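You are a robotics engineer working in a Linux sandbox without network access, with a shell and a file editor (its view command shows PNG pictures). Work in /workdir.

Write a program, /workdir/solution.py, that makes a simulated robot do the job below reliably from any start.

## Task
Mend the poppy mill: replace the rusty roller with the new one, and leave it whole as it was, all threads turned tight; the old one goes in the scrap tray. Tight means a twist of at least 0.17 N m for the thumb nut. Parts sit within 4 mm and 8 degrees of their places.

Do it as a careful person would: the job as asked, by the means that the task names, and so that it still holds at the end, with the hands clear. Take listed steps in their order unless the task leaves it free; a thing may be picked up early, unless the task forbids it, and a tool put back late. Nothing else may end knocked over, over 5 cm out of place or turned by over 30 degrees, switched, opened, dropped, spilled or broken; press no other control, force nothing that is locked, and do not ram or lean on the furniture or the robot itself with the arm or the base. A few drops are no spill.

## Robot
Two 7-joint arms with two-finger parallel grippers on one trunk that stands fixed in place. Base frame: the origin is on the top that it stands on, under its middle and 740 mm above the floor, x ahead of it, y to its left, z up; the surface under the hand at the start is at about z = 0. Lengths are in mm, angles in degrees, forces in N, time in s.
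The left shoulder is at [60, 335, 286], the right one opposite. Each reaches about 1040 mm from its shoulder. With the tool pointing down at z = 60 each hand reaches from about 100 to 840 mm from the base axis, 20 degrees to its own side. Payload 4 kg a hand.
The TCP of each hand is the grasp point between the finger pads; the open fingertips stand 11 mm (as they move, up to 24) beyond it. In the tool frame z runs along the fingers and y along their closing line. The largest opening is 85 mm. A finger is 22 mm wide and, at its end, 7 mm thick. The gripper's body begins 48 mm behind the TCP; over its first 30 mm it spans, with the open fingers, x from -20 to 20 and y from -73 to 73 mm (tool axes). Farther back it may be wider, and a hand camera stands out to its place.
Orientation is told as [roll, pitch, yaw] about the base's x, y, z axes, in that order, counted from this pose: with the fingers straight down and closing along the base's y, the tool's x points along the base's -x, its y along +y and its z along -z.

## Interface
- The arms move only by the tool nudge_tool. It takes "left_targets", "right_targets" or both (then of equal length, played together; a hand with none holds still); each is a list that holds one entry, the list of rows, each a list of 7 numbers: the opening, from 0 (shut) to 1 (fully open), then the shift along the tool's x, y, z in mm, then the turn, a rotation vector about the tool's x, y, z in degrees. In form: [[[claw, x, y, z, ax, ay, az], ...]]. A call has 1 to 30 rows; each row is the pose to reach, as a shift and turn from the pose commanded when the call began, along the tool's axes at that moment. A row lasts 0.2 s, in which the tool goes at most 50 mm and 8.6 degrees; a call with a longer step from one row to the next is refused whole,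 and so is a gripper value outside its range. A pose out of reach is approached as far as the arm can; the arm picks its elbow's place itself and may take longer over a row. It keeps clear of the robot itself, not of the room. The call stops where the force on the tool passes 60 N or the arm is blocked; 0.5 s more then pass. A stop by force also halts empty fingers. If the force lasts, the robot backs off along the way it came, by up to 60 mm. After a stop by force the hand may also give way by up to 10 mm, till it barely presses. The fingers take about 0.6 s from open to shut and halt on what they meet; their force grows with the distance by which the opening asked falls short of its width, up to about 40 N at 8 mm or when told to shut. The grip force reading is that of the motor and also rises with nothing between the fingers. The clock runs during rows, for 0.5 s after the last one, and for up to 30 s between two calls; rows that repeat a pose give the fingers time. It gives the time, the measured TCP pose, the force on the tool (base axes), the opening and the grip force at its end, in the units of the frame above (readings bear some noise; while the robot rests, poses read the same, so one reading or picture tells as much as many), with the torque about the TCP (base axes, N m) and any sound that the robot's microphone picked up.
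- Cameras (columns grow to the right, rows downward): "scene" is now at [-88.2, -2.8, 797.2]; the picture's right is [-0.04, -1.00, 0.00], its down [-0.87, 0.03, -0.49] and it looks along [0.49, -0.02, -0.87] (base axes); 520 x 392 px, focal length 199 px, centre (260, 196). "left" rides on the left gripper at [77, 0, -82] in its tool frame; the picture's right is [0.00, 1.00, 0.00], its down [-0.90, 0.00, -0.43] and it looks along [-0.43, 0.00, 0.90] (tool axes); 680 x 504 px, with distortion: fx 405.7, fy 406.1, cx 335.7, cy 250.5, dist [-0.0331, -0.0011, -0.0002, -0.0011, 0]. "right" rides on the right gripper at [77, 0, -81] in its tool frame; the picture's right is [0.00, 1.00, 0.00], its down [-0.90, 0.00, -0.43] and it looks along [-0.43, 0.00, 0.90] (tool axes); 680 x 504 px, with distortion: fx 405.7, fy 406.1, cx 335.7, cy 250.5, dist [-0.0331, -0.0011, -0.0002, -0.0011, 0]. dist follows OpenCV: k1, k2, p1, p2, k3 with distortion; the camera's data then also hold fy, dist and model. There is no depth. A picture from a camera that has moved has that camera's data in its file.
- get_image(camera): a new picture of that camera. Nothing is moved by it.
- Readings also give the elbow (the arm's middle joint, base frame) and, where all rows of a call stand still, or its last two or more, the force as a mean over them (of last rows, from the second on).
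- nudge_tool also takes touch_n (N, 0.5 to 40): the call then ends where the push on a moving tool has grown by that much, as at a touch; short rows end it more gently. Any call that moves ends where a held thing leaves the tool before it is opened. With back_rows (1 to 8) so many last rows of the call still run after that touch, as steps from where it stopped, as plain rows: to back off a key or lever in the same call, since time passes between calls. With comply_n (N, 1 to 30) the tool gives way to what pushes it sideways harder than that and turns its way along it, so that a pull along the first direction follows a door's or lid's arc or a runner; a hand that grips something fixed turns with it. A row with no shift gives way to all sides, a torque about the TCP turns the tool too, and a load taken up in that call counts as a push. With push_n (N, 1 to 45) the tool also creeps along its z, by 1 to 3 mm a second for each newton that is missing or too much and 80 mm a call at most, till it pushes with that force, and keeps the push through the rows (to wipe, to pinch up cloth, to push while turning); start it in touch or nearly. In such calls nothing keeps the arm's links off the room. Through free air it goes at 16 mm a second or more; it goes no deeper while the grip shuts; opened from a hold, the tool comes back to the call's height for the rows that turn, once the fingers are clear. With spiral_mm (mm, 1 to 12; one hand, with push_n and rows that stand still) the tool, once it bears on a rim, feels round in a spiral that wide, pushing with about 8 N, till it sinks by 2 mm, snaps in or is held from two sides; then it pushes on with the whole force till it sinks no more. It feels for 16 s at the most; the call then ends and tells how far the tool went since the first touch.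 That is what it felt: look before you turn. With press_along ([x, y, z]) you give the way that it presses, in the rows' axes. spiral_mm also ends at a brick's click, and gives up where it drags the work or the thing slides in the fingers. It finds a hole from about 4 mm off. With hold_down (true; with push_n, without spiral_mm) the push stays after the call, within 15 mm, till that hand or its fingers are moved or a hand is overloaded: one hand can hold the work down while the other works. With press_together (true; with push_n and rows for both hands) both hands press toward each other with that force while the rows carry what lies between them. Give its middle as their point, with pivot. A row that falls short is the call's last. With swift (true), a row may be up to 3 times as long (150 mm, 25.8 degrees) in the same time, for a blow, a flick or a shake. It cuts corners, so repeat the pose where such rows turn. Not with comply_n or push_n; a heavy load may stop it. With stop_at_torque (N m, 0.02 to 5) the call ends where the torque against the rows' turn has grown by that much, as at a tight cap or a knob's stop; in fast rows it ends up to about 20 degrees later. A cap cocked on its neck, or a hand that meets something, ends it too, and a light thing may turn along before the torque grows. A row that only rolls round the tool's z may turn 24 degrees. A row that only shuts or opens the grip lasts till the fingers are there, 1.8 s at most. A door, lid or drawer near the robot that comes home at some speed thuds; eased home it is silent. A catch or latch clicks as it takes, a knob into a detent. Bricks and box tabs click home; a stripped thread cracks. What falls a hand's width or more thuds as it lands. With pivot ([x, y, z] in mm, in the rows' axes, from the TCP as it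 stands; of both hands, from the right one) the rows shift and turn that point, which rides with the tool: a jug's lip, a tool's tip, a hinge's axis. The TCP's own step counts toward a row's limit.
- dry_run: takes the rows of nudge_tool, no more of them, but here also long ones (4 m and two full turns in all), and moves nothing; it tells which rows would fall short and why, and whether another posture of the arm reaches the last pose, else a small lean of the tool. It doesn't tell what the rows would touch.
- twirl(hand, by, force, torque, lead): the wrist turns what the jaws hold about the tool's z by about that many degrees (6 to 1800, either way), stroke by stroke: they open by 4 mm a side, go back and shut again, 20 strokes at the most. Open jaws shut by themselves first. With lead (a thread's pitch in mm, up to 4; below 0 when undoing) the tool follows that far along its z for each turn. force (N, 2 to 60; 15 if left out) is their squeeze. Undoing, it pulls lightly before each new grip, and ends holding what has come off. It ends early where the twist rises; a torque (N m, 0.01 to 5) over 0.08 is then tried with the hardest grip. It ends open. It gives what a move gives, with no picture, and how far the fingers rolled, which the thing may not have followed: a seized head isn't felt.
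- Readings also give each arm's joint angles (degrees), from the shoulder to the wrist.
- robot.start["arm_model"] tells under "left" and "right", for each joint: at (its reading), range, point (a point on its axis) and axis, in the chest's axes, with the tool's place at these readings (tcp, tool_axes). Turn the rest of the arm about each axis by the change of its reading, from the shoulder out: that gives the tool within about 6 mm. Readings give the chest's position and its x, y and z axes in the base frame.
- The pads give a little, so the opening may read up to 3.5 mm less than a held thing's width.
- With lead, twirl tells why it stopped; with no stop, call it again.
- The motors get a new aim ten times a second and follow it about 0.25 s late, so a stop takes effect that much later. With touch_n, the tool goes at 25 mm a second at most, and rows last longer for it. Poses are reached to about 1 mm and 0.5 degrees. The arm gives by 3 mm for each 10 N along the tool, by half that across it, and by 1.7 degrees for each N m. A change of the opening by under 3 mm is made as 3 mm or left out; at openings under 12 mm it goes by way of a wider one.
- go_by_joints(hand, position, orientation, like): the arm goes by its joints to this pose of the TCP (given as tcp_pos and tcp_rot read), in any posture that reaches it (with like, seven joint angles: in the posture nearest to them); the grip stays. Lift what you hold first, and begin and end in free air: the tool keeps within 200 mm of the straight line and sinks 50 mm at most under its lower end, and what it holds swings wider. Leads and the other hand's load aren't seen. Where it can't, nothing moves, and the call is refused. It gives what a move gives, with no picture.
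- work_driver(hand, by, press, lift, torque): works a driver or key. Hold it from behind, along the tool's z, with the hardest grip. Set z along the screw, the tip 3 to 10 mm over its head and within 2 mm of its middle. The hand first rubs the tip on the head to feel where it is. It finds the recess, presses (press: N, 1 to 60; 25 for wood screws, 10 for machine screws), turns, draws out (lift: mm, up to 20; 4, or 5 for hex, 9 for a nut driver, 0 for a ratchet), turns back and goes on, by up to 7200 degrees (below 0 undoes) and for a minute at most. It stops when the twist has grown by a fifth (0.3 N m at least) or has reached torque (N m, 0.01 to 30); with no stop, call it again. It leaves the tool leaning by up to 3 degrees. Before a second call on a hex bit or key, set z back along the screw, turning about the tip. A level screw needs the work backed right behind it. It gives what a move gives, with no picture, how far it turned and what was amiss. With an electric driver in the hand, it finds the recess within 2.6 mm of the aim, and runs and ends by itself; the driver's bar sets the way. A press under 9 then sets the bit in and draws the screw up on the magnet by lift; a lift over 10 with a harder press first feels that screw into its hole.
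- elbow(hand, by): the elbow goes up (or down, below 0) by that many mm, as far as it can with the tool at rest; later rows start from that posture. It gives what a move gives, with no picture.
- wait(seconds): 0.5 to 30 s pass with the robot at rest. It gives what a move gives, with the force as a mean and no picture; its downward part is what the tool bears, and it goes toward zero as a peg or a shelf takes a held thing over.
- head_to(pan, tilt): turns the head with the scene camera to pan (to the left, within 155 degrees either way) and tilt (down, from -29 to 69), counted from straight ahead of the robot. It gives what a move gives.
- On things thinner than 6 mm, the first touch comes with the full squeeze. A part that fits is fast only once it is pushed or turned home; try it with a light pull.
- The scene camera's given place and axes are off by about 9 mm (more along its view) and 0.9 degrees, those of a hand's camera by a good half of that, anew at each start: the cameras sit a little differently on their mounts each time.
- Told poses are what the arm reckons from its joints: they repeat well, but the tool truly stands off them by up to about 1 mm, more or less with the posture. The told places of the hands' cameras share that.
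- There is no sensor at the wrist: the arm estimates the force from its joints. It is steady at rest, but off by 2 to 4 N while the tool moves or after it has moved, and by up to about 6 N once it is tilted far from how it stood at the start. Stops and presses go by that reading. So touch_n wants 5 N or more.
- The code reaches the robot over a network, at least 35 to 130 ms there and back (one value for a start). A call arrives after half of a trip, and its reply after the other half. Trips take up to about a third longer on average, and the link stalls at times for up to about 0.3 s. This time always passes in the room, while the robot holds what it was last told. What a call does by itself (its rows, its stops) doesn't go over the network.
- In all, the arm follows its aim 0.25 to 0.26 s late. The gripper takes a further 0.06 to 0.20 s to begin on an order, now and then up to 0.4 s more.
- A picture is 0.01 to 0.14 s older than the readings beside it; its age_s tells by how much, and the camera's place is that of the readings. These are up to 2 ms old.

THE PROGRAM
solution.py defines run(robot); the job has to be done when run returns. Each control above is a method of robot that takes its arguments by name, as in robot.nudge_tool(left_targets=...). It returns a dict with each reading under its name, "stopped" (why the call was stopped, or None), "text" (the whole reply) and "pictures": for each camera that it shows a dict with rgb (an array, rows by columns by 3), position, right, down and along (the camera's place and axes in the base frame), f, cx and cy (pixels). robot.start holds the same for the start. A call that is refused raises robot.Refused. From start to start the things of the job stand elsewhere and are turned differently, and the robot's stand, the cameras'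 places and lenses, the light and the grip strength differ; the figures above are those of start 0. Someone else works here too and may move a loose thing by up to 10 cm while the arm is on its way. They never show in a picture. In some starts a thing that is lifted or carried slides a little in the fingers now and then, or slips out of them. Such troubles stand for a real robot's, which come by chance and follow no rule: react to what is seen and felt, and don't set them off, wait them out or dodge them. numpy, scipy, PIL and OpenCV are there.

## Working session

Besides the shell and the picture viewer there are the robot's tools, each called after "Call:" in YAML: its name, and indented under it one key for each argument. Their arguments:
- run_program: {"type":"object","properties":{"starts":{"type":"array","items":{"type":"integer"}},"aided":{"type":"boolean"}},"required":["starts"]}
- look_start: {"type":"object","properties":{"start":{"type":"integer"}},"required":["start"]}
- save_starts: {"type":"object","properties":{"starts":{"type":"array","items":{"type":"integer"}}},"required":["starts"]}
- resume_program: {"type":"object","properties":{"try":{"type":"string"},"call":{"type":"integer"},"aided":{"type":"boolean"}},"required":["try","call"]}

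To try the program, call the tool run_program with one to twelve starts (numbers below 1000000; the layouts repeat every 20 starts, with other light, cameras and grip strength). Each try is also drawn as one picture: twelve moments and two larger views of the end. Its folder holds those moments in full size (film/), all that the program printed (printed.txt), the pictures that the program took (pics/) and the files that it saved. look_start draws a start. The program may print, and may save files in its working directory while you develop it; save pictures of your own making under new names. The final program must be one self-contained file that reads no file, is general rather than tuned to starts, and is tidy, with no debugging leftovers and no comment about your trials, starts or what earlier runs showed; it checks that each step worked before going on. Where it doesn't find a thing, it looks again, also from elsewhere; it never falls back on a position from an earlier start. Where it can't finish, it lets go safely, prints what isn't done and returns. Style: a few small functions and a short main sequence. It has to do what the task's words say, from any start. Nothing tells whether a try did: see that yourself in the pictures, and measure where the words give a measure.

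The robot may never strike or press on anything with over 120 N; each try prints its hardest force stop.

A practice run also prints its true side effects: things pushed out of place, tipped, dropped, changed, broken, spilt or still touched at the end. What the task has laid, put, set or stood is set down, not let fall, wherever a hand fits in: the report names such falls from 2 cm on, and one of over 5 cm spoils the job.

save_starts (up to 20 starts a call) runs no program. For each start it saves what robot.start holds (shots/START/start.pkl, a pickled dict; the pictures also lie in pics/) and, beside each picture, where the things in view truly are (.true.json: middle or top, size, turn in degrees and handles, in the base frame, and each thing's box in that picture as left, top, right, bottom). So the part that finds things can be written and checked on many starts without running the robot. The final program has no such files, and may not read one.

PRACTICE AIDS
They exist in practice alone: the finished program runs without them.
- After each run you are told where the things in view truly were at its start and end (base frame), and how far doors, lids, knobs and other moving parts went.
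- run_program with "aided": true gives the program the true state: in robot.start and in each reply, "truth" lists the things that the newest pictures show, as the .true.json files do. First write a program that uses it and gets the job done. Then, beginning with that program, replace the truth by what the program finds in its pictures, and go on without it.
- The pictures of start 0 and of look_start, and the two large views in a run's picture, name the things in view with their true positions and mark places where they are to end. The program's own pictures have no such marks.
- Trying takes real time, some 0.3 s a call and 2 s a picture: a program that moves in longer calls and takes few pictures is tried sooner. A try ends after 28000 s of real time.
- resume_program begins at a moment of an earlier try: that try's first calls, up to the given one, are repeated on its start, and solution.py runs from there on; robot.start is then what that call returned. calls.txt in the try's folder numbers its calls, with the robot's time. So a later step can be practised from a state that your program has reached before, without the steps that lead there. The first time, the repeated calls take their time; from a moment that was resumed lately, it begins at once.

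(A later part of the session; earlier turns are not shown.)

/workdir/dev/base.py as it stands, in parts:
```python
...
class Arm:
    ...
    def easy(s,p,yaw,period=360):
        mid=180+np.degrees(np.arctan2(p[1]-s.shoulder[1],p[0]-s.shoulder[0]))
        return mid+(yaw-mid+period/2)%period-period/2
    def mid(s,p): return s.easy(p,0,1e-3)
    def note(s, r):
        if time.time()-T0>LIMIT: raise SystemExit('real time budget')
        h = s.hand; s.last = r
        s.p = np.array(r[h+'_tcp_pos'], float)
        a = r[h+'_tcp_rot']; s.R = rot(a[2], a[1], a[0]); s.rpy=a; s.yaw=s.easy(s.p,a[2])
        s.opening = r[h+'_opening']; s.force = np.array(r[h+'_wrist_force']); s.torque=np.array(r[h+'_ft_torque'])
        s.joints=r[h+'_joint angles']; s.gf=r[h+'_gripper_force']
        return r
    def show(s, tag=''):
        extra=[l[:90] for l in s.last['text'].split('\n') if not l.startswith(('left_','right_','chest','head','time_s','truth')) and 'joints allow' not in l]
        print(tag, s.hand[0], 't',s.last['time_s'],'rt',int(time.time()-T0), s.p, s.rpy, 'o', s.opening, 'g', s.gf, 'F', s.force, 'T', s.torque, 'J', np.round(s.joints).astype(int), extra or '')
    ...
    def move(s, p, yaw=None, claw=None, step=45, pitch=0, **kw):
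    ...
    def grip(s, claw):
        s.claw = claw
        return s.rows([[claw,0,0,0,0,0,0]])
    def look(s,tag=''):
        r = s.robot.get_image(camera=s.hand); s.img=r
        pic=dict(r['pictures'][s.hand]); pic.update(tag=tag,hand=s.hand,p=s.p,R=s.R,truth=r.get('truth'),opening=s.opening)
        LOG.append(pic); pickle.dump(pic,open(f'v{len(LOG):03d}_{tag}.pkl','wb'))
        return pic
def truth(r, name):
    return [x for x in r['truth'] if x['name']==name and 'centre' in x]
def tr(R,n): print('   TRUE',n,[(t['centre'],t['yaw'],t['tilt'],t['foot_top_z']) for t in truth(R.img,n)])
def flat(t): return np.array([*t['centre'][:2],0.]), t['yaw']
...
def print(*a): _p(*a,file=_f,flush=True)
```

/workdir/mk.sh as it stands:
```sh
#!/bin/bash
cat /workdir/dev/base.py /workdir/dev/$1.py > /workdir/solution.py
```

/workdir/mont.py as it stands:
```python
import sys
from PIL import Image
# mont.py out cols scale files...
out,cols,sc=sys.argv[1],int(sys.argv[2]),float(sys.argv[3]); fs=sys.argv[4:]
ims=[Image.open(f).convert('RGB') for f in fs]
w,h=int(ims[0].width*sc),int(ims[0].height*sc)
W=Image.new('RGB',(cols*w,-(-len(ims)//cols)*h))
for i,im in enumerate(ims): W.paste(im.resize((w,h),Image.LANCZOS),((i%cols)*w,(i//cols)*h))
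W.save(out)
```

```bash
cd /workdir; cat > lg.sh <<'E'
#!/bin/bash
sed -E 's/ +/ /g; s/\[ /[/g; s/ \]/]/g; s/stopped in row ([0-9]+) \([a-z]+ hand\): the force on the tool changed[^'"'"']*/touch@\1/; s/ rt [0-9]+//' "$1"
E
chmod +x lg.sh; ./lg.sh runs/008_start0/log.txt | sed -E 's/ J \[[^]]*\]//' | cut -c1-220 | grep -v '^grip r.* o 2' ; tail -n 3 runs/008_start0/log.txt | cut -c1-60
```

```text
variant 0
touch hopper r t 22.5 [404.1 -351.7 97.8] [-0.1, 0.2, -89.9] o 57.5 g 40.0 F [0. -0.9 1.3] T [0.12 0.16 0.02] ['touch@7']
 r t 33.5 [291. -7.9 133.1] [-0.1, 0.0, 114.8] o 36.5 g 0.2 F [0.3 -1.1 0.8] T [0.21 0.19 0.1] 
nutgrip r t 34.5 [291. -7.9 133.1] [-0.1, 0.0, 114.8] o 24.0 g 40.1 F [0.4 -0.9 0.7] T [0.2 0.19 0.11] 
undo r t 39.2 [292.1 -8.1 134.2] [0.0, -0.1, 12.8] o 24.0 g 40.0 F [2.1 0.2 -7.9] T [-0.02 -0.02 -0.01] 
 TRUE thumb nut [([321.0, 69.0, 114.0], -111.0, 0, [106.0, 123.0]), ([292.0, -8.0, 115.0], 147.0, 0, [107.0, 124.0])]
undo r t 48.4 [292.5 -8.6 135.2] [0.0, 0.1, 12.8] o 24.8 g 39.9 F [2.7 1.4 -8.1] T [-0.09 0.13 0.01] 
undo r t 57.8 [292.5 -8.8 135.7] [0.0, 0.0, 12.9] o 24.5 g 40.1 F [2. 1.2 -8.6] T [-0.1 0.06 -0.05] 
undo r t 67.3 [292.8 -8.9 136.6] [0.0, -0.1, 12.8] o 24.8 g 40.0 F [3.4 -1.7 -8.4] T [0.2 0.06 -0.04] 
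 TRUE thumb nut [([321.0, 68.0, 114.0], -110.0, 0, [106.0, 123.0]), ([292.0, -9.0, 117.0], -162.0, 0, [109.0, 126.0])]
undo r t 76.8 [292.7 -9. 137.4] [0.1, -0.1, 12.7] o 24.5 g 39.4 F [0. -3.8 -5.1] T [-0.12 -0.1 0.1] 
undo r t 86.2 [292.6 -8.7 138.1] [0.1, -0.2, 12.6] o 24.8 g 39.9 F [1.6 -3.3 -5.4] T [-0.02 0.08 -0.16] 
undo r t 95.5 [292.9 -8.8 138.7] [0.0, -0.1, 12.6] o 24.5 g 39.9 F [1.8 -0.8 -8.8] T [0.15 -0.14 -0.04] 
 TRUE thumb nut [([321.0, 68.0, 114.0], -110.0, 0, [106.0, 123.0]), ([293.0, -9.0, 119.0], -120.0, 0, [111.0, 128.0])]
undo r t 104.6 [293.3 -9.1 139.7] [0.1, -0.2, 12.9] o 24.8 g 39.9 F [0.3 -3.8 -6.5] T [0.1 0.17 -0.08] 
undo r t 113.8 [292.7 -8.1 143.2] [0.1, 0.0, 12.9] o 24.5 g 39.6 F [0.2 -2.6 -1.3] T [-0.1 -0.05 -0.05] 
 TRUE thumb nut [([321.0, 68.0, 114.0], -110.0, 0, [106.0, 123.0]), ([292.0, -8.0, 124.0], 31.0, 0, [115.0, 133.0])]
off r t 115.6 [291.4 -8.1 167.6] [0.0, 0.2, 12.8] o 24.5 g 39.9 F [-0.4 -1.1 -0.4] T [0.23 0.14 0.05] 
touch nut r t 121.4 [344. -388.9 83.2] [0.0, -0.1, -90.3] o 24.5 g 39.6 F [-1.3 0. 0.3] T [-0.14 -0.06 -0.01] ['stops so far: 1, the hardest at 60 N', 'touch@3']
 TRUE thumb nut [([321.0, 68.0, 114.0], -110.0, 0, [106.0, 123.0]), ([343.0, -388.0, 23.0], -80.0, 0, [14.0, 31.0])]
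 r t 133.4 [320.2 68.3 133.1] [0.1, -0.1, 116.9] o 35.2 g 0.0 F [-0.2 -1. 1.1] T [0.24 0.17 -0.12] ['stops so far: 1, the hardest at 60 N']
nutgrip r t 134.6 [319.9 68.2 133.3] [0.2, 0.0, 117.4] o 24.5 g 39.7 F [-2. -1.7 1.9] T [0.13 0.2 -0.12] ['stops so far: 1, the hardest at 60 N']
undo r t 139.6 [320.8 67.9 134.3] [0.1, 0.1, 15.3] o 24.5 g 39.7 F [-2.6 -2.2 -5.7] T [0.24 0.05 -0.14] ['stops so far: 1, the hardest at 60 N']
 TRUE thumb nut [([321.0, 68.0, 115.0], 148.0, 0, [107.0, 124.0])]
undo r t 149.7 [321. 68.1 135.4] [0.0, -0.2, 15.0] o 24.8 g 39.8 F [-0.8 -3.5 -3.7] T [-0.05 0.02 -0.15] ['stops so far: 1, the hardest at 60 N']
undo r t 159.8 [320.6 67.8 136.3] [0.1, 0.0, 15.4] o 24.5 g 39.4 F [-4.6 -4.5 -4.7] T [-0.06 0.01 -0.09] ['stops so far: 1, the hardest at 60 N']
undo r t 169.7 [320.8 68.1 137.] [0.0, -0.1, 15.2] o 24.8 g 40.2 F [-1.8 -1.7 -4.5] T [0.16 0.2 -0.18] ['stops so far: 1, the hardest at 60 N']
 TRUE thumb nut [([321.0, 68.0, 117.0], -159.0, 0, [109.0, 126.0])]
undo r t 179.6 [321. 68.1 137.5] [0.2, 0.1, 15.4] o 24.8 g 39.2 F [-1.4 -4.5 -3.6] T [-0.12 0.16 -0.07] ['stops so far: 1, the hardest at 60 N']
undo r t 189.4 [320.5 68. 137.7] [0.2, 0.0, 15.3] o 24.5 g 39.9 F [-2. 0.1 -8.] T [-0.02 0.2 -0.17] ['stops so far: 1, the hardest at 60 N']
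undo r t 199.2 [320.7 68. 138.8] [0.1, 0.1, 15.4] o 24.8 g 39.8 F [-0.8 0.7 -7.7] T [-0.05 0.15 0.07] ['stops so far: 1, the hardest at 60 N']
 TRUE thumb nut [([321.0, 68.0, 120.0], -104.0, 0, [111.0, 128.0])]
undo r t 209.0 [321. 68. 139.4] [0.1, -0.3, 15.3] o 24.5 g 39.8 F [1.8 -1.6 -8.7] T [0.12 -0.05 -0.08] ['stops so far: 1, the hardest at 60 N']
undo r t 218.9 [321.2 68.5 142.8] [0.2, -0.1, 15.1] o 24.8 g 39.6 F [-0.2 -2.5 1.] T [0.26 0.12 0.] ['stops so far: 1, the hardest at 60 N']
 TRUE thumb nut [([321.0, 69.0, 124.0], 50.0, 1, [115.0, 133.0])]
off r t 220.7 [320.2 69.1 167.9] [-0.1, 0.0, 15.2] o 24.8 g 39.8 F [-0.1 -1.8 -0.8] T [0.28 0.01 -0.15] ['stops so far: 1, the hardest at 60 N']
touch nut r t 227.6 [298.6 -386.8 42.] [0.0, -0.1, -90.0] o 24.8 g 39.9 F [0. -1.5 1.] T [0.25 0.12 -0.02] ['stops so far: 1, the hardest at 60 N', 'touch@6']
 TRUE thumb nut [([299.0, -387.0, 23.0], -55.0, 0, [14.0, 31.0]), ([346.0, -388.0, 23.0], -78.0, 0, [14.0, 31.0])]
grip bridge r t 238.7 [307.2 30.3 114.1] [0.0, 0.2, -110.4] o 56.0 g 39.8 F [-1.1 -1. 3.8] T [0.07 0.04 -0.06] ['stops so far: 1, the hardest at 60 N']
lift r t 241.1 [306.5 30.1 143.7] [0.1, -0.3, -110.8] o 56.0 g 39.4 F [0.4 -0.9 -0.2] T [0.06 0.24 -0.05] ['stops so far: 1, the hardest at 60 N']
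touch bridge r t 247.4 [404. -232.1 46.7] [0.2, 0.2, -90.2] o 56.0 g 39.1 F [-0.3 -0.6 1.3] T [0. 0.15 0.03] ['stops so far: 1, the hardest at 60 N', 'touch@6']
 TRUE bearing bridge [([405.0, -233.0, 26.0], -90.0, 0, [14.0, 38.0])]
at rusty r t 260.1 [289.6 36.8 109.7] [-0.5, 0.1, 159.0] o 49.2 g 0.1 F [-0.1 -1.2 4.9] T [0.19 0.08 -0.16] ['stops so far: 1, the hardest at 60 N']
grip r t 261.3 [289.5 36.6 109.3] [0.0, 0.0, 159.1] o 40.0 g 39.6 F [-0.7 -1.4 4.4] T [0.17 0.05 0.05] ['stops so far: 1, the hardest at 60 N']
lift r t 263.3 [289.3 36.2 133.7] [-0.1, -0.1, 159.0] o 40.0 g 39.9 F [0.5 -0.4 -4.4] T [0.08 0.16 -0.08] ['stops so far: 1, the hardest at 60 N']
 TRUE rusty roller [([290.0, 37.0, 147.0], -111.0, 11, [127.0, 167.0])]
touch tray r t 269.8 [303.2 -276.9 68.5] [-0.3, -0.1, -179.8] o 40.0 g 39.3 F [0.3 -1.2 -2.6] T [0.19 0.21 -0.03] ['stops so far: 1, the hardest at 60 N', 'touch@5']
 TRUE rusty roller [([305.0, -277.0, 35.0], -89.0, 9, [15.0, 54.0])]
 TRUE roller [([371.0, 235.0, 31.0], -101.0, 9, [11.0, 50.0])]
 TRUE roller [([371.0, 235.0, 31.0], -101.0, 9, [11.0, 50.0])]
 TRUE roller [([371.0, 235.0, 31.0], -101.0, 9, [11.0, 50.0])]
grip l t 288.1 [370.5 234.7 61.6] [0.4, 0.1, 169.0] o 40.0 g 40.1 F [-1.5 -0.4 0.2] T [0.02 -0.03 0.22] ['stops so far: 1, the hardest at 60 N']
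err [1.33765746 -1.27143912 0.]
seated l t 294.5 [289.3 37.1 126.2] [0.1, 0.5, 159.4] o 40.0 g 40.0 F [3. -0.7 -4.5] T [-0.06 -0.01 0.23] ['stops so far: 1, the hardest at 60 N', 'touch@7']
 TRUE roller [([290.0, 37.0, 95.0], -111.0, 9, [76.0, 115.0])]
 TRUE roller [([290.0, 36.0, 76.0], -110.0, 11, [56.0, 96.0])]
grip bridgep r t 306.3 [405.3 -232.7 46.5] [-0.2, 0.4, -90.0] o 56.0 g 39.8 F [-0.3 -0.7 0.9] T [0.04 0.12 -0.07] ['stops so far: 1, the hardest at 60 N']
 TRUE bearing bridge [([306.0, 29.0, 119.0], -111.0, 1, [106.0, 132.0])]
bridge down r t 315.5 [306.7 30.5 113.8] [-0.1, 0.2, -111.2] o 56.0 g 39.6 F [-1. -1.1 0.5] T [0.18 0. 0.06] ['stops so far: 1, the hardest at 60 N', 'touch@16']
 TRUE bearing bridge [([307.0, 31.0, 94.0], -111.0, 0, [82.0, 106.0])]
 TRUE bearing bridge [([307.0, 31.0, 94.0], -111.0, 0, [82.0, 106.0])]
grip nutp r t 326.4 [345.7 -388. 41.8] [0.1, 0.0, -90.0] o 24.5 g 39.8 F [-0.6 -0.7 0.9] T [0.03 0.05 -0.19] ['stops so far: 1, the hardest at 60 N']
 TRUE thumb nut [([290.0, -8.0, 131.0], 17.0, 1, [122.0, 139.0])]
nut down r t 333.6 [292. -8.1 144.7] [0.2, 0.0, 4.9] o 24.5 g 40.6 F [-0.9 -1. 1.2] T [0.14 0.05 -0.09] ['stops so far: 1, the hardest at 60 N', 'touch@6']
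 TRUE thumb nut [([291.0, -8.0, 126.0], 17.0, 1, [117.0, 134.0])]
spiral r t 341.5 [293. -8.9 139.4] [0.4, 0.2, 4.8] o 24.5 g 39.9 F [-0.9 0. 1.3] T [0.03 0.01 0.05] ['the right tool went since the first touch: [1.4, -0.9, -5.3]', 'stops so far: 1, the hardest at 60 N', 'stopped in row
 TRUE thumb nut [([293.0, -9.0, 120.0], 18.0, 0, [112.0, 129.0])]
do up r t 346.4 [291.8 -8. 138.6] [-0.3, -0.8, 106.7] o 24.0 g 39.9 F [-4.4 -1.7 -1.2] T [0.17 0.02 -0.01] ['stops so far: 1, the hardest at 60 N']
 TRUE thumb nut [([293.0, -9.0, 120.0], 121.0, 0, [111.0, 128.0])]
do up r t 355.6 [291.9 -8.1 137.5] [-0.1, -0.7, 106.5] o 24.8 g 40.1 F [-5.9 -1. 0.9] T [-0.01 0.11 -0.05] ['stops so far: 1, the hardest at 60 N']
 TRUE thumb nut [([293.0, -9.0, 119.0], -140.0, 0, [111.0, 128.0])]
do up r t 365.0 [291.5 -9.3 135.] [0.1, -0.5, 106.7] o 24.0 g 9.4 F [-1.9 -4.8 0.5] T [0.13 0.28 -0.03] ['stops so far: 1, the hardest at 60 N']
 TRUE thumb nut [([292.0, -8.0, 118.0], -27.0, 0, [110.0, 127.0])]
do up r t 375.8 [291.5 -9.5 134.2] [0.1, -0.8, 106.7] o 24.8 g 10.8 F [-5.8 -3.3 1.1] T [-0.02 0.12 -0.16] ['stops so far: 1, the hardest at 60 N']
 TRUE thumb nut [([292.0, -9.0, 118.0], 78.0, 0, [109.0, 126.0])]
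do up r t 386.7 [291.9 -9.4 133.9] [0.1, -0.7, 106.6] o 24.0 g 9.5 F [-5.2 -4.6 1.4] T [0.13 0.25 -0.02] ['stops so far: 1, the hardest at 60 N']
 TRUE thumb nut [([292.0, -9.0, 117.0], -178.0, 0, [108.0, 125.0])]
do up r t 396.0 [291.5 -9. 132.7] [0.0, -0.5, 106.6] o 24.8 g 10.4 F [-4.7 -5.7 0.3] T [0.01 0.01 -0.07] ['stops so far: 1, the hardest at 60 N']
 TRUE thumb nut [([292.0, -9.0, 116.0], -75.0, 0, [108.0, 125.0])]
do up r t 405.3 [291.9 -9.4 132.4] [0.1, -0.7, 106.6] o 24.0 g 10.4 F [-5.5 -6.3 0.3] T [-0.09 0.17 -0.12] ['stops so far: 1, the hardest at 60 N']
 TRUE thumb nut [([292.0, -9.0, 116.0], 32.0, 0, [107.0, 124.0])]
twirl r t 443.2 [291.7 -9.1 131.1] [-0.4, -0.1, -169.6] o 37.2 g 0.1 F [0. -0.3 -0.4] T [-0.01 0.1 -0.08] ['stops so far: 1, the hardest at 60 N', 'fingers rolled: 385.0', 'strokes: 4', 'stopped: the twist at the wrist r
 TRUE thumb nut [([292.0, -9.0, 114.0], -5.0, 0, [106.0, 123.0])]
grip nutp r t 452.2 [298.3 -387. 41.2] [0.1, 0.0, -90.0] o 24.8 g 39.8 F [-0.7 -0.5 0.2] T [0.07 0.16 -0.07] ['stops so far: 1, the hardest at 60 N']
 TRUE thumb nut [([322.0, 69.0, 132.0], 53.0, 1, [123.0, 141.0]), ([292.0, -9.0, 114.0], -5.0, 0, [106.0, 123.0])]
nut down r t 460.3 [321. 68.2 142.8] [-0.1, -0.1, 7.0] o 24.0 g 39.8 F [-0.9 -0.9 -0.1] T [0.03 0.06 -0.13] ['stops so far: 1, the hardest at 60 N', 'touch@8']
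 TRUE thumb nut [([321.0, 69.0, 125.0], 53.0, 1, [116.0, 133.0]), ([292.0, -9.0, 114.0], -5.0, 0, [106.0, 123.0])]
do up r t 465.2 [320.6 68.6 141.8] [0.0, 0.0, 109.1] o 24.0 g 39.7 F [-1.7 -1. 0.8] T [-0.06 0.13 0.07] ['stops so far: 1, the hardest at 60 N']
 TRUE thumb nut [([321.0, 69.0, 124.0], 155.0, 1, [115.0, 133.0]), ([292.0, -9.0, 114.0], -5.0, 0, [106.0, 123.0])]
do up r t 474.8 [319.8 68.6 141.8] [0.0, -0.1, 109.3] o 24.8 g 40.3 F [-4.2 -3.4 3.1] T [0.05 0.07 -0.01] ['stops so far: 1, the hardest at 60 N']
 TRUE thumb nut [([321.0, 68.0, 120.0], -103.0, 0, [111.0, 128.0]), ([292.0, -9.0, 114.0], -5.0, 0, [106.0, 123.0])]
do up r t 484.8 [320.1 68.5 139.3] [0.0, -0.1, 108.7] o 24.0 g 10.1 F [-3.2 -5.3 1.2] T [0.08 0.14 0.01] ['stops so far: 1, the hardest at 60 N']
 TRUE thumb nut [([321.0, 68.0, 119.0], 4.0, 0, [111.0, 128.0]), ([292.0, -9.0, 114.0], -5.0, 0, [106.0, 123.0])]
do up r t 495.3 [320.3 68.2 139.] [0.0, -0.1, 109.0] o 24.8 g 11.7 F [-4.5 -7.3 1.5] T [-0.02 0.26 -0.05] ['stops so far: 1, the hardest at 60 N']
 TRUE thumb nut [([321.0, 68.0, 118.0], 106.0, 0, [110.0, 127.0]), ([292.0, -9.0, 114.0], -5.0, 0, [106.0, 123.0])]
do up r t 505.8 [320.4 68.1 138.5] [0.3, 0.1, 109.3] o 24.0 g 9.7 F [-2.3 -5.3 0.1] T [-0.21 0.16 -0.14] ['stops so far: 1, the hardest at 60 N']
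 TRUE thumb nut [([321.0, 68.0, 118.0], -145.0, 0, [109.0, 126.0]), ([292.0, -9.0, 114.0], -5.0, 0, [106.0, 123.0])]
do up r t 516.3 [320.3 68.3 137.5] [0.0, -0.1, 109.1] o 24.8 g 11.5 F [-2.8 -4.3 0.4] T [0.03 0.43 0.09] ['stops so far: 1, the hardest at 60 N']
 TRUE thumb nut [([321.0, 68.0, 117.0], -39.0, 0, [108.0, 125.0]), ([292.0, -9.0, 114.0], -5.0, 0, [106.0, 123.0])]
do up r t 526.2 [320.4 68.2 137.1] [0.0, -0.3, 109.0] o 24.0 g 9.6 F [-3.7 -5.6 1.4] T [-0.02 0.2 0.06] ['stops so far: 1, the hardest at 60 N']
 TRUE thumb nut [([321.0, 68.0, 116.0], 65.0, 0, [108.0, 125.0]), ([292.0, -8.0, 114.0], -5.0, 0, [106.0, 123.0])]
twirl r t 578.6 [320.1 68. 134.9] [-0.1, 0.0, 73.0] o 37.5 g 0.0 F [0.4 -0.6 1.2] T [0.04 0.18 -0.07] ['stops so far: 1, the hardest at 60 N', 'fingers rolled: 630.0', 'strokes: 5', 'stopped: the twist at the wrist rose 
 TRUE thumb nut [([321.0, 68.0, 114.0], 126.0, 0, [106.0, 123.0]), ([292.0, -8.0, 114.0], -5.0, 0, [106.0, 123.0])]
grip hopperp r t 591.2 [418.4 -335.1 97.] [-0.1, 0.1, -55.8] o 0.0 g 29.7 F [-0.6 -0.2 1.2] T [-0.02 0.01 -0.12] ['stops so far: 1, the hardest at 60 N']
hopper down r t 599.5 [306. 30.5 175.9] [0.0, -0.1, -110.7] o 0.0 g 29.1 F [-0.1 -0.4 1.4] T [0.13 0.22 0.06] ['stops so far: 1, the hardest at 60 N']
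 TRUE poppy hopper [([419.0, -335.0, 38.0], -56.0, 82, [3.0, 73.0])]
grip hopperp r t 591.2 rt 1311 [ 418.4 -335.1   97. ] [-0.1,
hopper down r t 599.5 rt 1321 [306.   30.5 175.9] [0.0, -0.1
   TRUE poppy hopper [([419.0, -335.0, 38.0], -56.0, 82, [3.
```

```bash
cd /workdir; sed -i "s|s/ rt \[0-9\]+//|s/ rt [0-9]+//; s/.stops so far: [0-9]+, the hardest at [0-9]+ N.,? ?//|" lg.sh; ./lg.sh runs/008_start2/log.txt | head -5 | cut -c1-260; head -12 runs/008_start2/calls.txt | tr '\n' ';'; echo; ./lg.sh runs/008_start7/log.txt | grep -E -A1 '^(REACH|touch nut|nut down|spiral|seated|bridge down|at rusty|grip nutp)' | grep -v '^--' | cut -c1-230 | head -24;  ./lg.sh runs/008_start15/log.txt | grep -E '^(do up.*stopped|twirl)' | cut -c1-290; python3 mont.py pics/m.png 4 .75 runs/008_start2/film/0[01]* runs/008_start0/film/0[23]*
```

```text
variant 1
REACH r t 13.2 [281.9 -36.6 226.6] [0.2, 0.4, -57.1] o 85.1 g 0.0 F [1. 0.6 0.2] T [-0.1 0.03 -0.2] J [175 -40 91 109 41 74 26] ['right hand out of reach, approached as far as the arm can: row 1 (row 1: joint 1 at its en']
REACH r t 15.6 [282. -36.7 225.4] [0.2, 0.4, -57.1] o 0.0 g 31.3 F [0.7 0.7 0.1] T [-0.1 -0.07 -0.12] J [175 -40 91 109 41 74 26] ['right hand out of reach, approached as far as the arm can: row 1 (row 1: joint 1 at its en']
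touch hopper r t 21.9 [437.6 -405.1 91.8] [0.1, -0.1, -90.0] o 0.0 g 31.5 F [1.3 0.5 1.5] T [0.09 0.22 0.04] J [120 -62 96 117 67 72 38] 
 r t 33.3 [304.6 -70.6 148.3] [-2.4, -1.1, 107.0] o 34.5 g 0.1 F [1.7 0.8 -0.9] T [-0.05 0.31 -0.13] J [172 -42 99 121 51 60 -172] ['stopped in row 2 (right hand): the force on the tool passed its limit at 73 N (the reading']
1 2.6 s nudge_tool;2 4.6 s nudge_tool;3 4.7 s get_image;4 9.2 s nudge_tool;5 9.3 s get_image;6 12.4 s nudge_tool;7 12.5 s get_image;8 13.2 s nudge_tool;9 14.8 s nudge_tool;10 14.9 s get_image;11 15.6 s nudge_tool;12 18.2 s nudge_tool;
touch nut r t 122.7 [377.9 -408.2 85.6] [-0.5, 0.0, -90.1] o 24.8 g 37.6 F [-0.5 0.3 3.1] T [-0.03 -0.1 0.03] J [-62 61 -85 124 67 71 33] ['touch@2']
 TRUE thumb nut [([277.0, 48.0, 114.0], -106.0, 0, [106.0, 123.0]), ([312.0, -422.0, 23.0], -165.0, 180, [14.0, 31.0])]
touch nut r t 228.3 [333.3 -406.9 54.7] [-0.4, -0.3, -89.9] o 24.0 g 37.9 F [-0.4 -0.5 6.1] T [-0.04 -0.11 0.] J [-55 40 -55 134 61 38 42] ['touch@2']
 TRUE thumb nut [([333.0, -406.0, 23.0], -42.0, 0, [14.0, 31.0]), ([311.0, -422.0, 23.0], -165.0, 180, [14.0, 31.0])]
at rusty r t 263.1 [249.4 14.9 111.5] [0.0, -0.1, 164.1] o 49.6 g 0.1 F [-0.6 -1.8 2.4] T [0.17 -0.12 0.19] J [41 30 -27 112 20 42 -96] ['touch@10']
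grip r t 264.9 [249.4 15.3 111.9] [-0.1, -0.1, 164.1] o 40.0 g 37.0 F [-0.7 -0.2 5.3] T [-0.27 -0.06 0.14] J [41 30 -27 112 20 42 -96] []
seated l t 300.1 [249. 14.7 111.] [-0.1, 0.0, 163.8] o 40.0 g 37.9 F [-1.2 1.4 -3.7] T [-0.29 0.04 0.28] J [57 25 -2 117 2 38 -45] ['touch@12']
 TRUE roller [([249.0, 15.0, 76.0], -106.0, 8, [57.0, 96.0])]
bridge down r t 321.1 [266.8 10.1 117.6] [-0.3, 0.1, -105.9] o 55.9 g 37.6 F [0. -0.1 1.5] T [0.02 0.02 0.11] J [39 30 -26 111 18 44 -2] ['touch@15']
 TRUE bearing bridge [([266.0, 10.0, 95.0], -106.0, 1, [82.0, 107.0])]
spiral r t 338.3 [267. 10.5 116.2] [-0.5, -1.1, -107.4] o 55.9 g 38.0 F [-6. -14.8 10.] T [0.07 -0.26 0.11] J [40 30 -26 110 18 45 -3] ['the right tool went since the first touch: [-0.1, 0.5, -1.4]', ]
 TRUE bearing bridge [([266.0, 10.0, 94.0], -107.0, 0, [82.0, 106.0])]
grip nutp r t 354.1 [333.9 -406. 42.6] [0.4, 0.0, -89.8] o 23.6 g 27.0 F [0. -0.3 7.3] T [-0.03 -0.32 0.08] J [-21 29 -7 136 13 15 92] []
 TRUE thumb nut []
nut down r t 362.4 [254.7 -29.5 141.3] [-0.1, -0.1, 7.4] o 0.0 g 30.8 F [-1.1 -0.1 2.9] T [0.12 -0.15 0.04] J [23 27 -46 116 27 47 103] ['touch@9']
 TRUE thumb nut []
grip nutp r t 562.8 [324.7 -399.9 41.] [0.0, 0.1, -89.9] o 24.0 g 37.7 F [-0.4 0.1 2.2] T [-0.03 -0.07 0.14] J [36 78 101 140 -74 88 -166] []
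REACH r t 568.1 [279. 38.1 170.4] [-0.1, 0.2, 7.7] o 24.0 g 38.2 F [-0.8 -0.7 -0.3] T [0.06 -0.25 -0.05] J [100 82 121 103 -73 117 -163] ['right hand out of reach, approached as far as the arm can: row 13 (row 13: the arm would m'
REACH r t 569.0 [279.4 37.8 170.7] [-0.1, 0.2, 7.6] o 24.0 g 37.8 F [-0.9 -0.8 -0.3] T [0.07 -0.25 -0.05] J [100 82 121 103 -73 117 -163] ['right hand out of reach, approached as far as the arm can: row 1 (row 1: the arm would mee
 TRUE thumb nut [([278.0, 37.0, 153.0], 83.0, 0, [144.0, 161.0])]
REACH r t 570.2 [279.4 37.8 170.6] [-0.1, 0.2, 7.6] o 24.0 g 37.7 F [-0.8 -0.8 -0.5] T [0.06 -0.24 -0.04] J [100 82 121 103 -73 117 -163] ['right hand out of reach, approached as far as the arm can: row 3 (row 3: the arm would mee
nut down r t 570.2 [279.4 37.8 170.6] [-0.1, 0.2, 7.6] o 24.0 g 37.7 F [-0.8 -0.8 -0.5] T [0.06 -0.24 -0.04] J [100 82 121 103 -73 117 -163] ['right hand out of reach, approached as far as the arm can: row 3 (row 3: the arm would 
 TRUE thumb nut [([278.0, 37.0, 152.0], 83.0, 0, [144.0, 161.0])]
spiral r t 582.9 [279.4 37.8 170.6] [-0.1, 0.2, 7.6] o 24.0 g 38.1 F [-0.8 -0.8 -0.4] T [0.07 -0.25 -0.05] J [100 82 121 103 -73 117 -163] ['right hand out of reach, approached as far as the arm can: row 1, 2, 3 (row 1: the arm wo
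twirl r t 483.6 [255.8 2.8 129.5] [0.0, 0.2, 20.8] o 36.4 g 0.0 F [1. -0.9 -0.7] T [0.17 0.07 -0.15] J [13 53 -80 111 57 70 86] ['fingers rolled: 32.0', 'strokes: 2', 'stopped: the twist at the wrist rose to the torque asked for']
do up r t 601.1 [278. 81.4 130.6] [0.0, -0.1, -24.8] o 24.8 g 12.4 F [1.3 3.6 -2.8] T [-0.26 0.35 -0.07] J [33 41 -46 96 34 58 63] ['stopped in row 2 (right hand): the torque grew by the amount asked; the commanded pose is ']
twirl r t 647.0 [278. 81.5 130.1] [0.0, -0.2, 162.7] o 36.4 g 0.0 F [2.5 1.7 -1.5] T [-0.03 0.42 -0.15] J [55 33 -10 97 7 50 -85] ['fingers rolled: 378.0', 'strokes: 6', 'stopped: the twist at the wrist rose to the torque asked for']
```

View /workdir/pics/m.png

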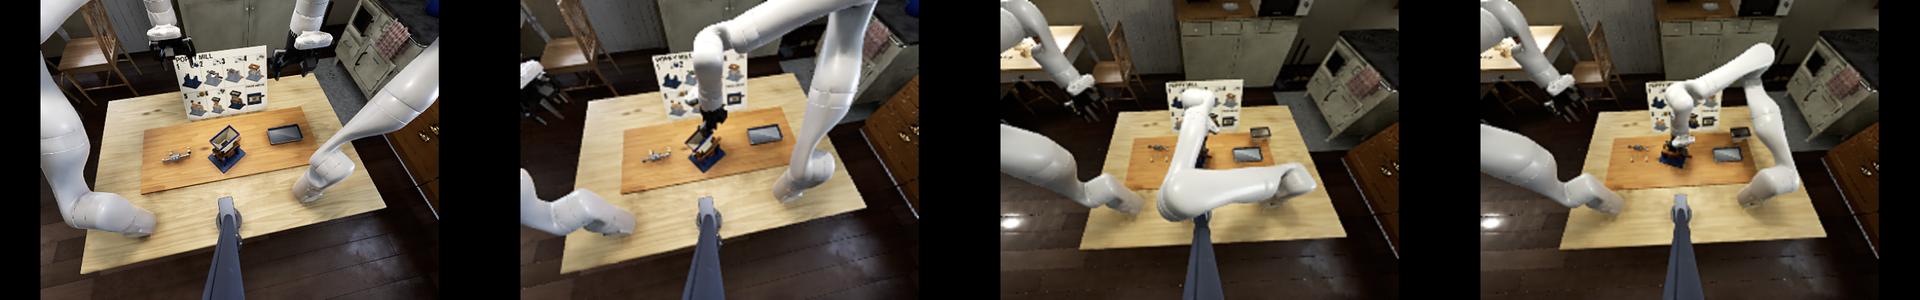

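```bash
cd /workdir; for s in 0 7 15; do ./lg.sh runs/008_start$s/log.txt | grep -E '^(nutgrip|undo)' | head -14 | grep -oE 'J \[[^]]*\]' | sed -n '1,3p;10,13p' | tr '\n' ' '; echo;  ./lg.sh runs/008_start$s/log.txt | grep -E '^(grip r.* o 2|do up)' | head -8 | grep -oE 'J \[[^]]*\]' | tr '\n' ' '; echo; done; ls runs/008_start0/*.pkl | sed 's/.*\/v//; s/.pkl//' | tr '\n' ' '
cat > pk.py <<'E'
import sys,pickle,glob,numpy as np,cv2
from PIL import Image
def load(run,n): return pickle.load(open(glob.glob(f'/workdir/runs/{run}/v{int(n):03d}_*.pkl')[0],'rb'))
def sheet(ims,cols=3,sc=1,out='/workdir/pics/m.png'):
    ims=[Image.fromarray(i) for i in ims]
    w,h=int(max(i.width for i in ims)*sc),int(max(i.height for i in ims)*sc)
    W=Image.new('RGB',(min(cols,len(ims))*w,-(-len(ims)//cols)*h))
    for i,im in enumerate(ims): W.paste(im.resize((int(im.width*sc),int(im.height*sc)),Image.LANCZOS),((i%cols)*w,(i//cols)*h))
    W.save(out)
def gam(a,g=.6): return (255*(a/255.)**g).astype(np.uint8)
if __name__=='__main__':
    sheet([gam(load(sys.argv[1],n)['rgb'],.7) for n in sys.argv[2:]])
E
```

```text
J [68 25 18 112 -11 45 -109] J [8 57 -84 109 60 75 81] J [8 56 -83 109 59 74 82] J [8 59 -88 108 61 79 80] J [40 36 -25 94 18 54 -135] J [17 64 -84 94 64 83 87] J [19 56 -73 94 55 74 93] 
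J [18 35 -53 109 35 53 97] J [104 53 88 113 -57 75 -69] J [8 63 -91 109 64 82 70] J [104 53 88 113 -57 76 -69] J [8 63 -91 109 64 82 70] J [104 54 88 113 -57 76 -69] J [8 63 -91 109 64 82 70] J [103 54 88 113 -57 75 -69] 
J [87 24 39 118 -21 45 -97] J [8 57 -89 116 60 75 76] J [8 62 -93 116 63 81 73] J [8 60 -93 116 62 80 74] J [40 33 -29 102 20 51 -138] J [17 65 -89 102 66 84 81] J [19 54 -75 101 56 72 89] 
J [110 46 86 119 -50 68 -72] J [110 46 86 119 -51 68 -72] J [8 62 -94 116 63 82 65] J [110 46 86 119 -51 68 -71] J [8 62 -94 116 63 82 65] J [110 47 86 119 -51 68 -71] J [8 62 -94 116 63 81 65] J [110 47 86 119 -51 68 -71] 
J [78 25 25 113 -14 45 -105] J [13 57 -86 111 60 75 80] J [13 55 -83 111 58 72 81] J [13 50 -78 110 53 68 86] J [12 53 -83 110 57 72 83] J [48 34 -21 96 14 52 -133] J [22 66 -88 96 67 86 84] 
J [29 30 -43 111 27 50 104] J [110 47 82 114 -51 68 -74] J [13 53 -81 110 56 71 75] J [109 45 79 114 -49 66 -77] J [13 54 -83 111 58 72 74] J [109 46 80 114 -50 67 -75] J [13 55 -84 111 58 74 73] J [109 47 82 114 -51 68 -74] 
001_cal 002_cal 003_cal 004_hopperheld 005_nuts 006_nuts 007_nutat 008_nutheld 009_nutheld 010_nutheld 011_nutheld 012_nutheld 013_nutpark 014_nuts 015_nuts 016_nutat 017_nutheld 018_nutheld 019_nutheld 020_nutheld 021_nutheld 022_nutpark 023_bridgefar 024_bridgenear 025_bridgeat 026_bridgeheld 027_bridgeheld 028_bridgepark 029_open 030_open 031_open 032_rustyat 033_rustyheld 034_tray 035_empty 036_empty 037_roller 038_roller 039_roller 040_roller 041_rollerheld 042_rollerheld 043_rollerheld 044_rollerheld 045_newin 046_bridgepfar 047_bridgepnear 048_bridgepat 049_bridgeheld 050_bridgeheld 051_bridgeheld 052_bridgeon 053_nutpfar 054_nutpnear 055_nutpat 056_nutheld 057_nutheld 058_nutheld 059_nutheld 060_nutheld 061_nutheld 062_nutheld 063_nutheld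 064_nutheld 065_nutheld 066_nutheld 067_nutat 068_nutpfar 069_nutpnear 070_nutpat 071_nutheld 072_nutheld 073_nutheld 074_nutheld 075_nutheld 076_nutheld 077_nutheld 078_nutheld 079_nutheld 080_nutheld 081_nutat 082_hopperpfar 083_hopperpnear 084_hopperpat 085_hopperheld 086_end 
```

```bash
cd /workdir; python3 pk.py 008_start0 29 31 32 36 42 46 50 54 57
```

```text
(no output)
```

View /workdir/pics/m.png

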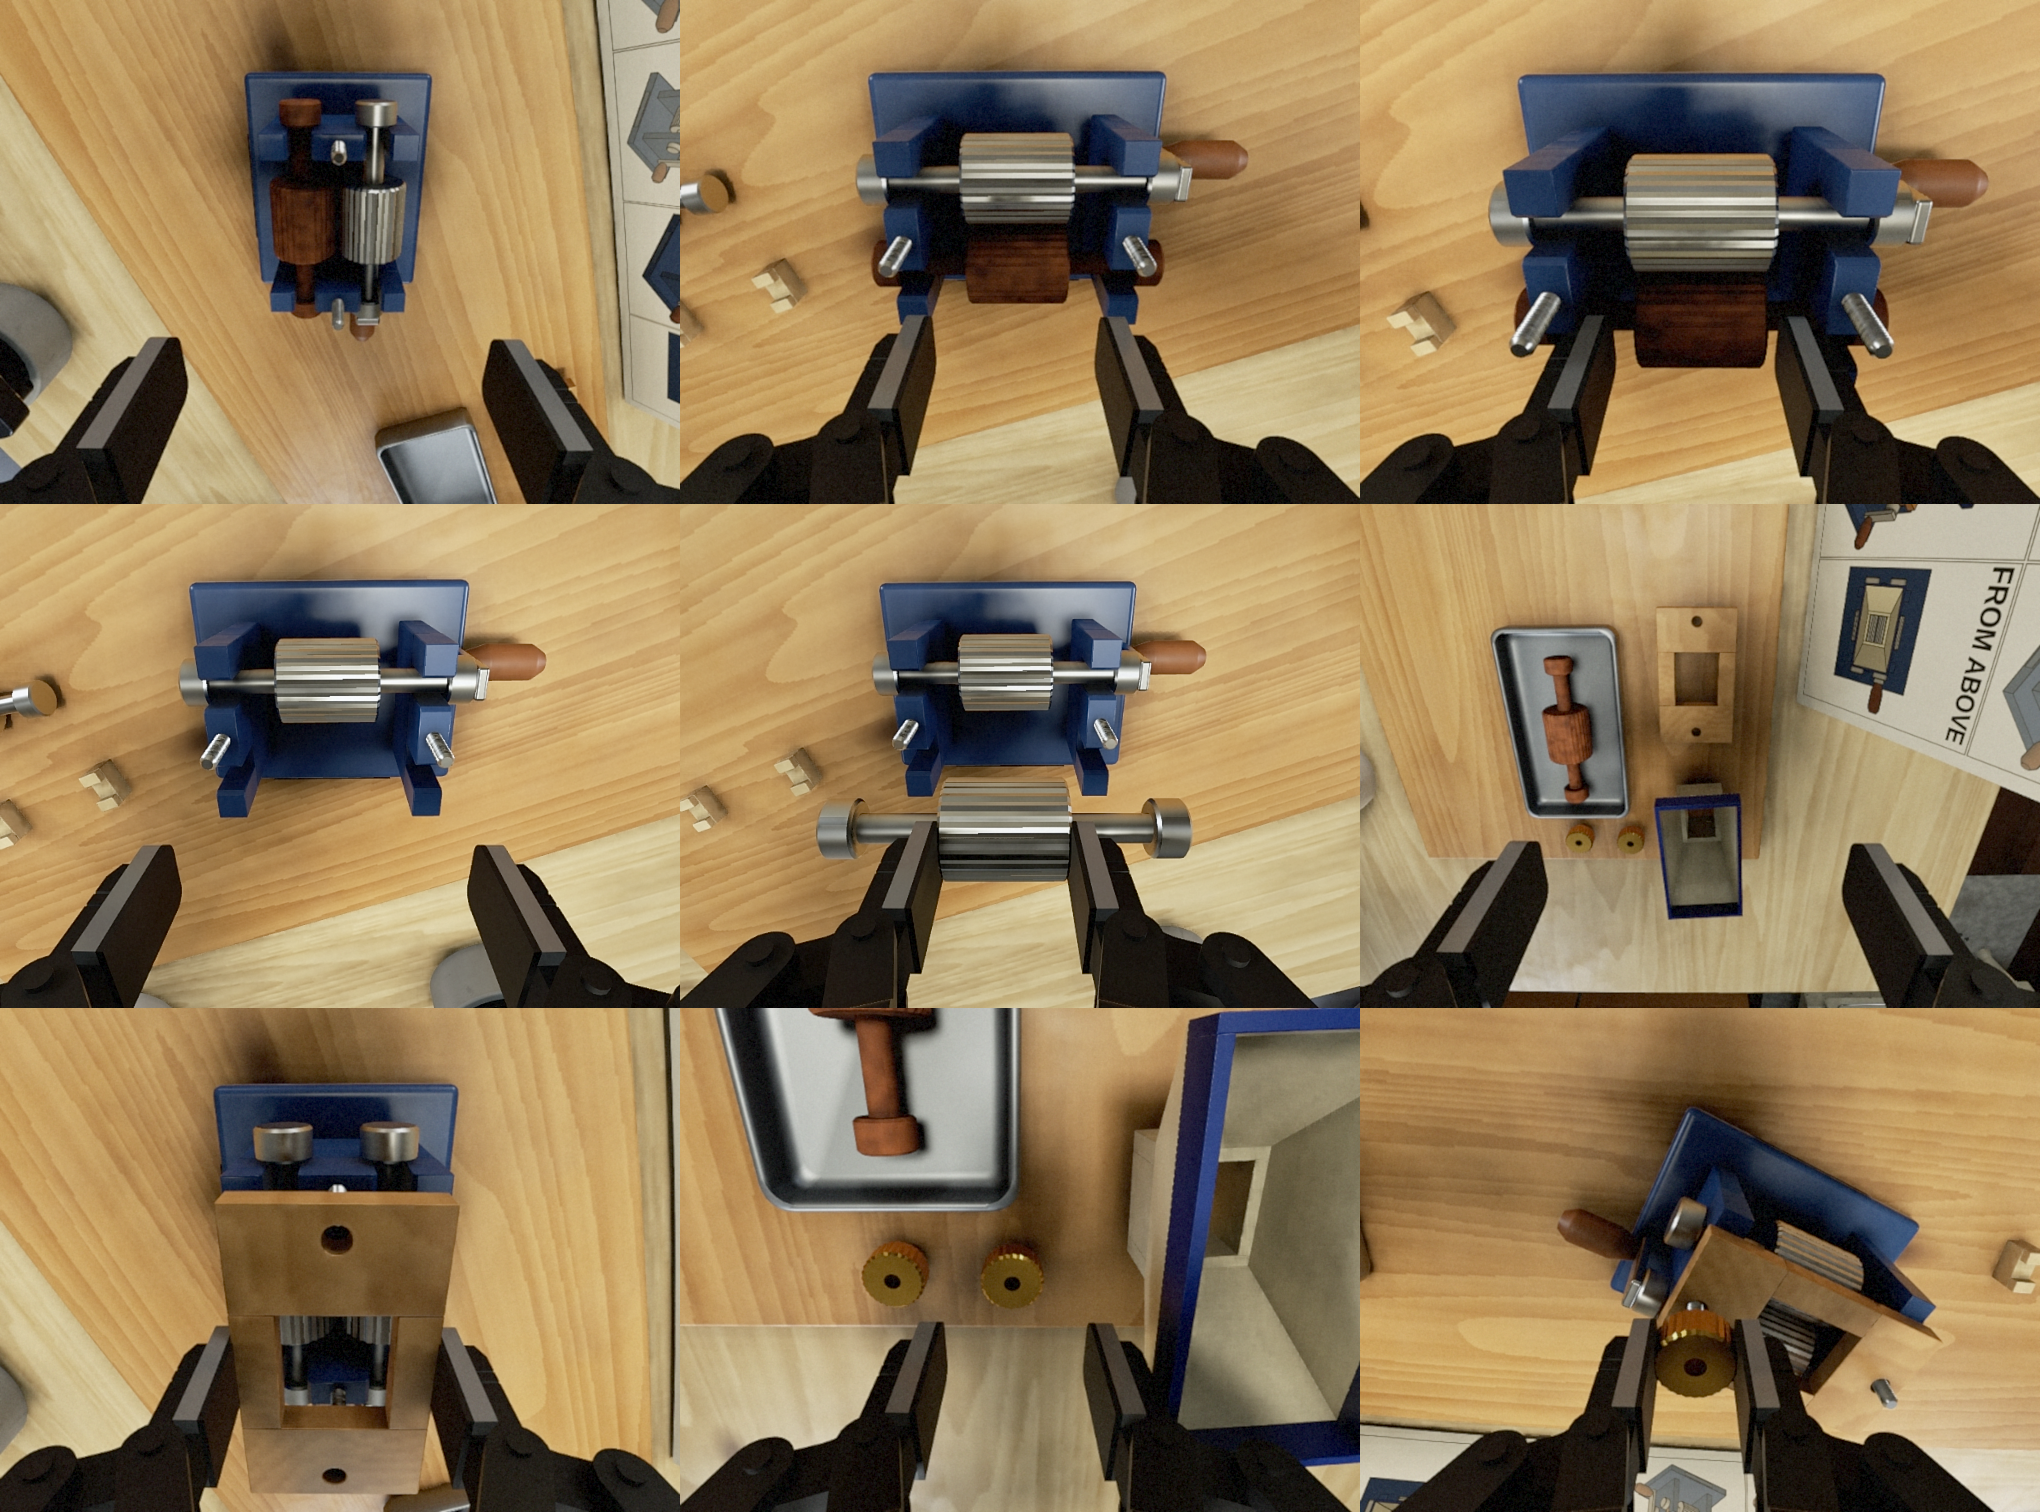

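```bash
cd /workdir; cat > dev/e6.py <<'E'
LIMIT=700
def go(s,p,yaw,pitch=0):
    az=s.mid(p)-180; tw=(yaw-az)%360-180; k=1 if s.hand=='right' else -1
    try: s.note(s.robot.go_by_joints(hand=s.hand,position=list(map(float,p)),orientation=[0,pitch,float((yaw+180)%360-180)],like=[float(k*az),20,0,105,0,55,float(k*tw)]))
    except s.robot.Refused as e: print('REFUSED',e)
    s.show('go %s %d'%(np.round(p),yaw))
def st(s,name,tag):
    t=truth(s.last,name)
    print('ST',name,tag,s.last['time_s'],'z',s.p[2],'o',s.opening,[(np.round(s.R.T@(np.array(x['centre'])-s.p)).tolist(),round((x['yaw']-s.yaw+45)%90-45),x['tilt']) for x in t],s.last['stopped'] or '')
    return s.opening>10 and not s.last['stopped']
def cycle(s,name,z,turn,claw,P2):
    s.look('pre')
    t=truth(s.img,name)
    if not t or (name!='roller' and t[0]['tilt']>10): return False
    P,a=flat(t[0]); zz=t[0]['centre'][2]+z; yaw=s.yaw+(a+turn-s.yaw+90)%180-90
    s.move(P+Z*(zz+35),yaw,claw=claw); s.look('near'); t=truth(s.img,name)
    if not t: return False
    Q,a=flat(t[0]); yaw=s.yaw+(a+turn-s.yaw+90)%180-90
    if np.linalg.norm(Q-P)>3: print('MOVED',name,P,Q,t[0]); P=Q; s.move(P+Z*(zz+35),yaw)
    s.move(P+Z*zz,yaw); s.grip(0)
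    if not st(s,name,'grip'): s.show('LOST'); s.look('lost'); return False
    P2=P if P2 is None else P2; z0=z+(31 if name=='roller' else 57.5)
    for k,q in enumerate((P+Z*(zz+15),P+Z*(zz+45),P2+Z*(zz+60)+[0,30,0],P2+Z*(zz+45),P2+Z*(z0+5))):
        s.move(q)
        if not st(s,name,k):
            s.show('LOST'); s.look('lost'); s.move(s.p+Z*60,claw=1); s.look('lost'); tr(s,name); return True
    s.look('held'); s.move(P2+Z*(z0-4),touch_n=5,step=1.5); s.grip(claw); s.move(P2+Z*(z0+80)); return True
def run(robot):
    L, R = Arm(robot,'left'), Arm(robot,'right')
    c,th=flat(truth(robot.start,'poppy mill stand')[0]); tray,ty=flat(truth(robot.start,'scrap tray')[0]); ro,ry=flat(truth(robot.start,'roller')[0])
    go(R,[380,-450,330],-180); L.note(R.last)
    for a in (-90,0,90): go(L,c+Z*270,L.mid(c)+a); L.look('cal')
    go(L,ro+Z*280+[30,-20,0],180); L.look('rollerfar')
    go(L,ro+Z*160,L.easy(ro,ry+90,180))
    for k in range(3):
        if not cycle(L,'roller',31,90,.65,None): break
    L.move(L.p+Z*100); go(L,[380,450,300],180); R.note(L.last)
    go(R,tray+Z*280+[30,0,0],180); R.look('tray')
    for a in (-90,0,90): go(R,c+Z*270,R.mid(c)+a); R.look('cal')
    go(R,c+Z*260,th)
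    for k in range(3):
        if not cycle(R,'poppy hopper',39.5,0,1,tray+[105,0,0] if k==0 else None): break
E
./mk.sh e6
```

```text
(no output)
```

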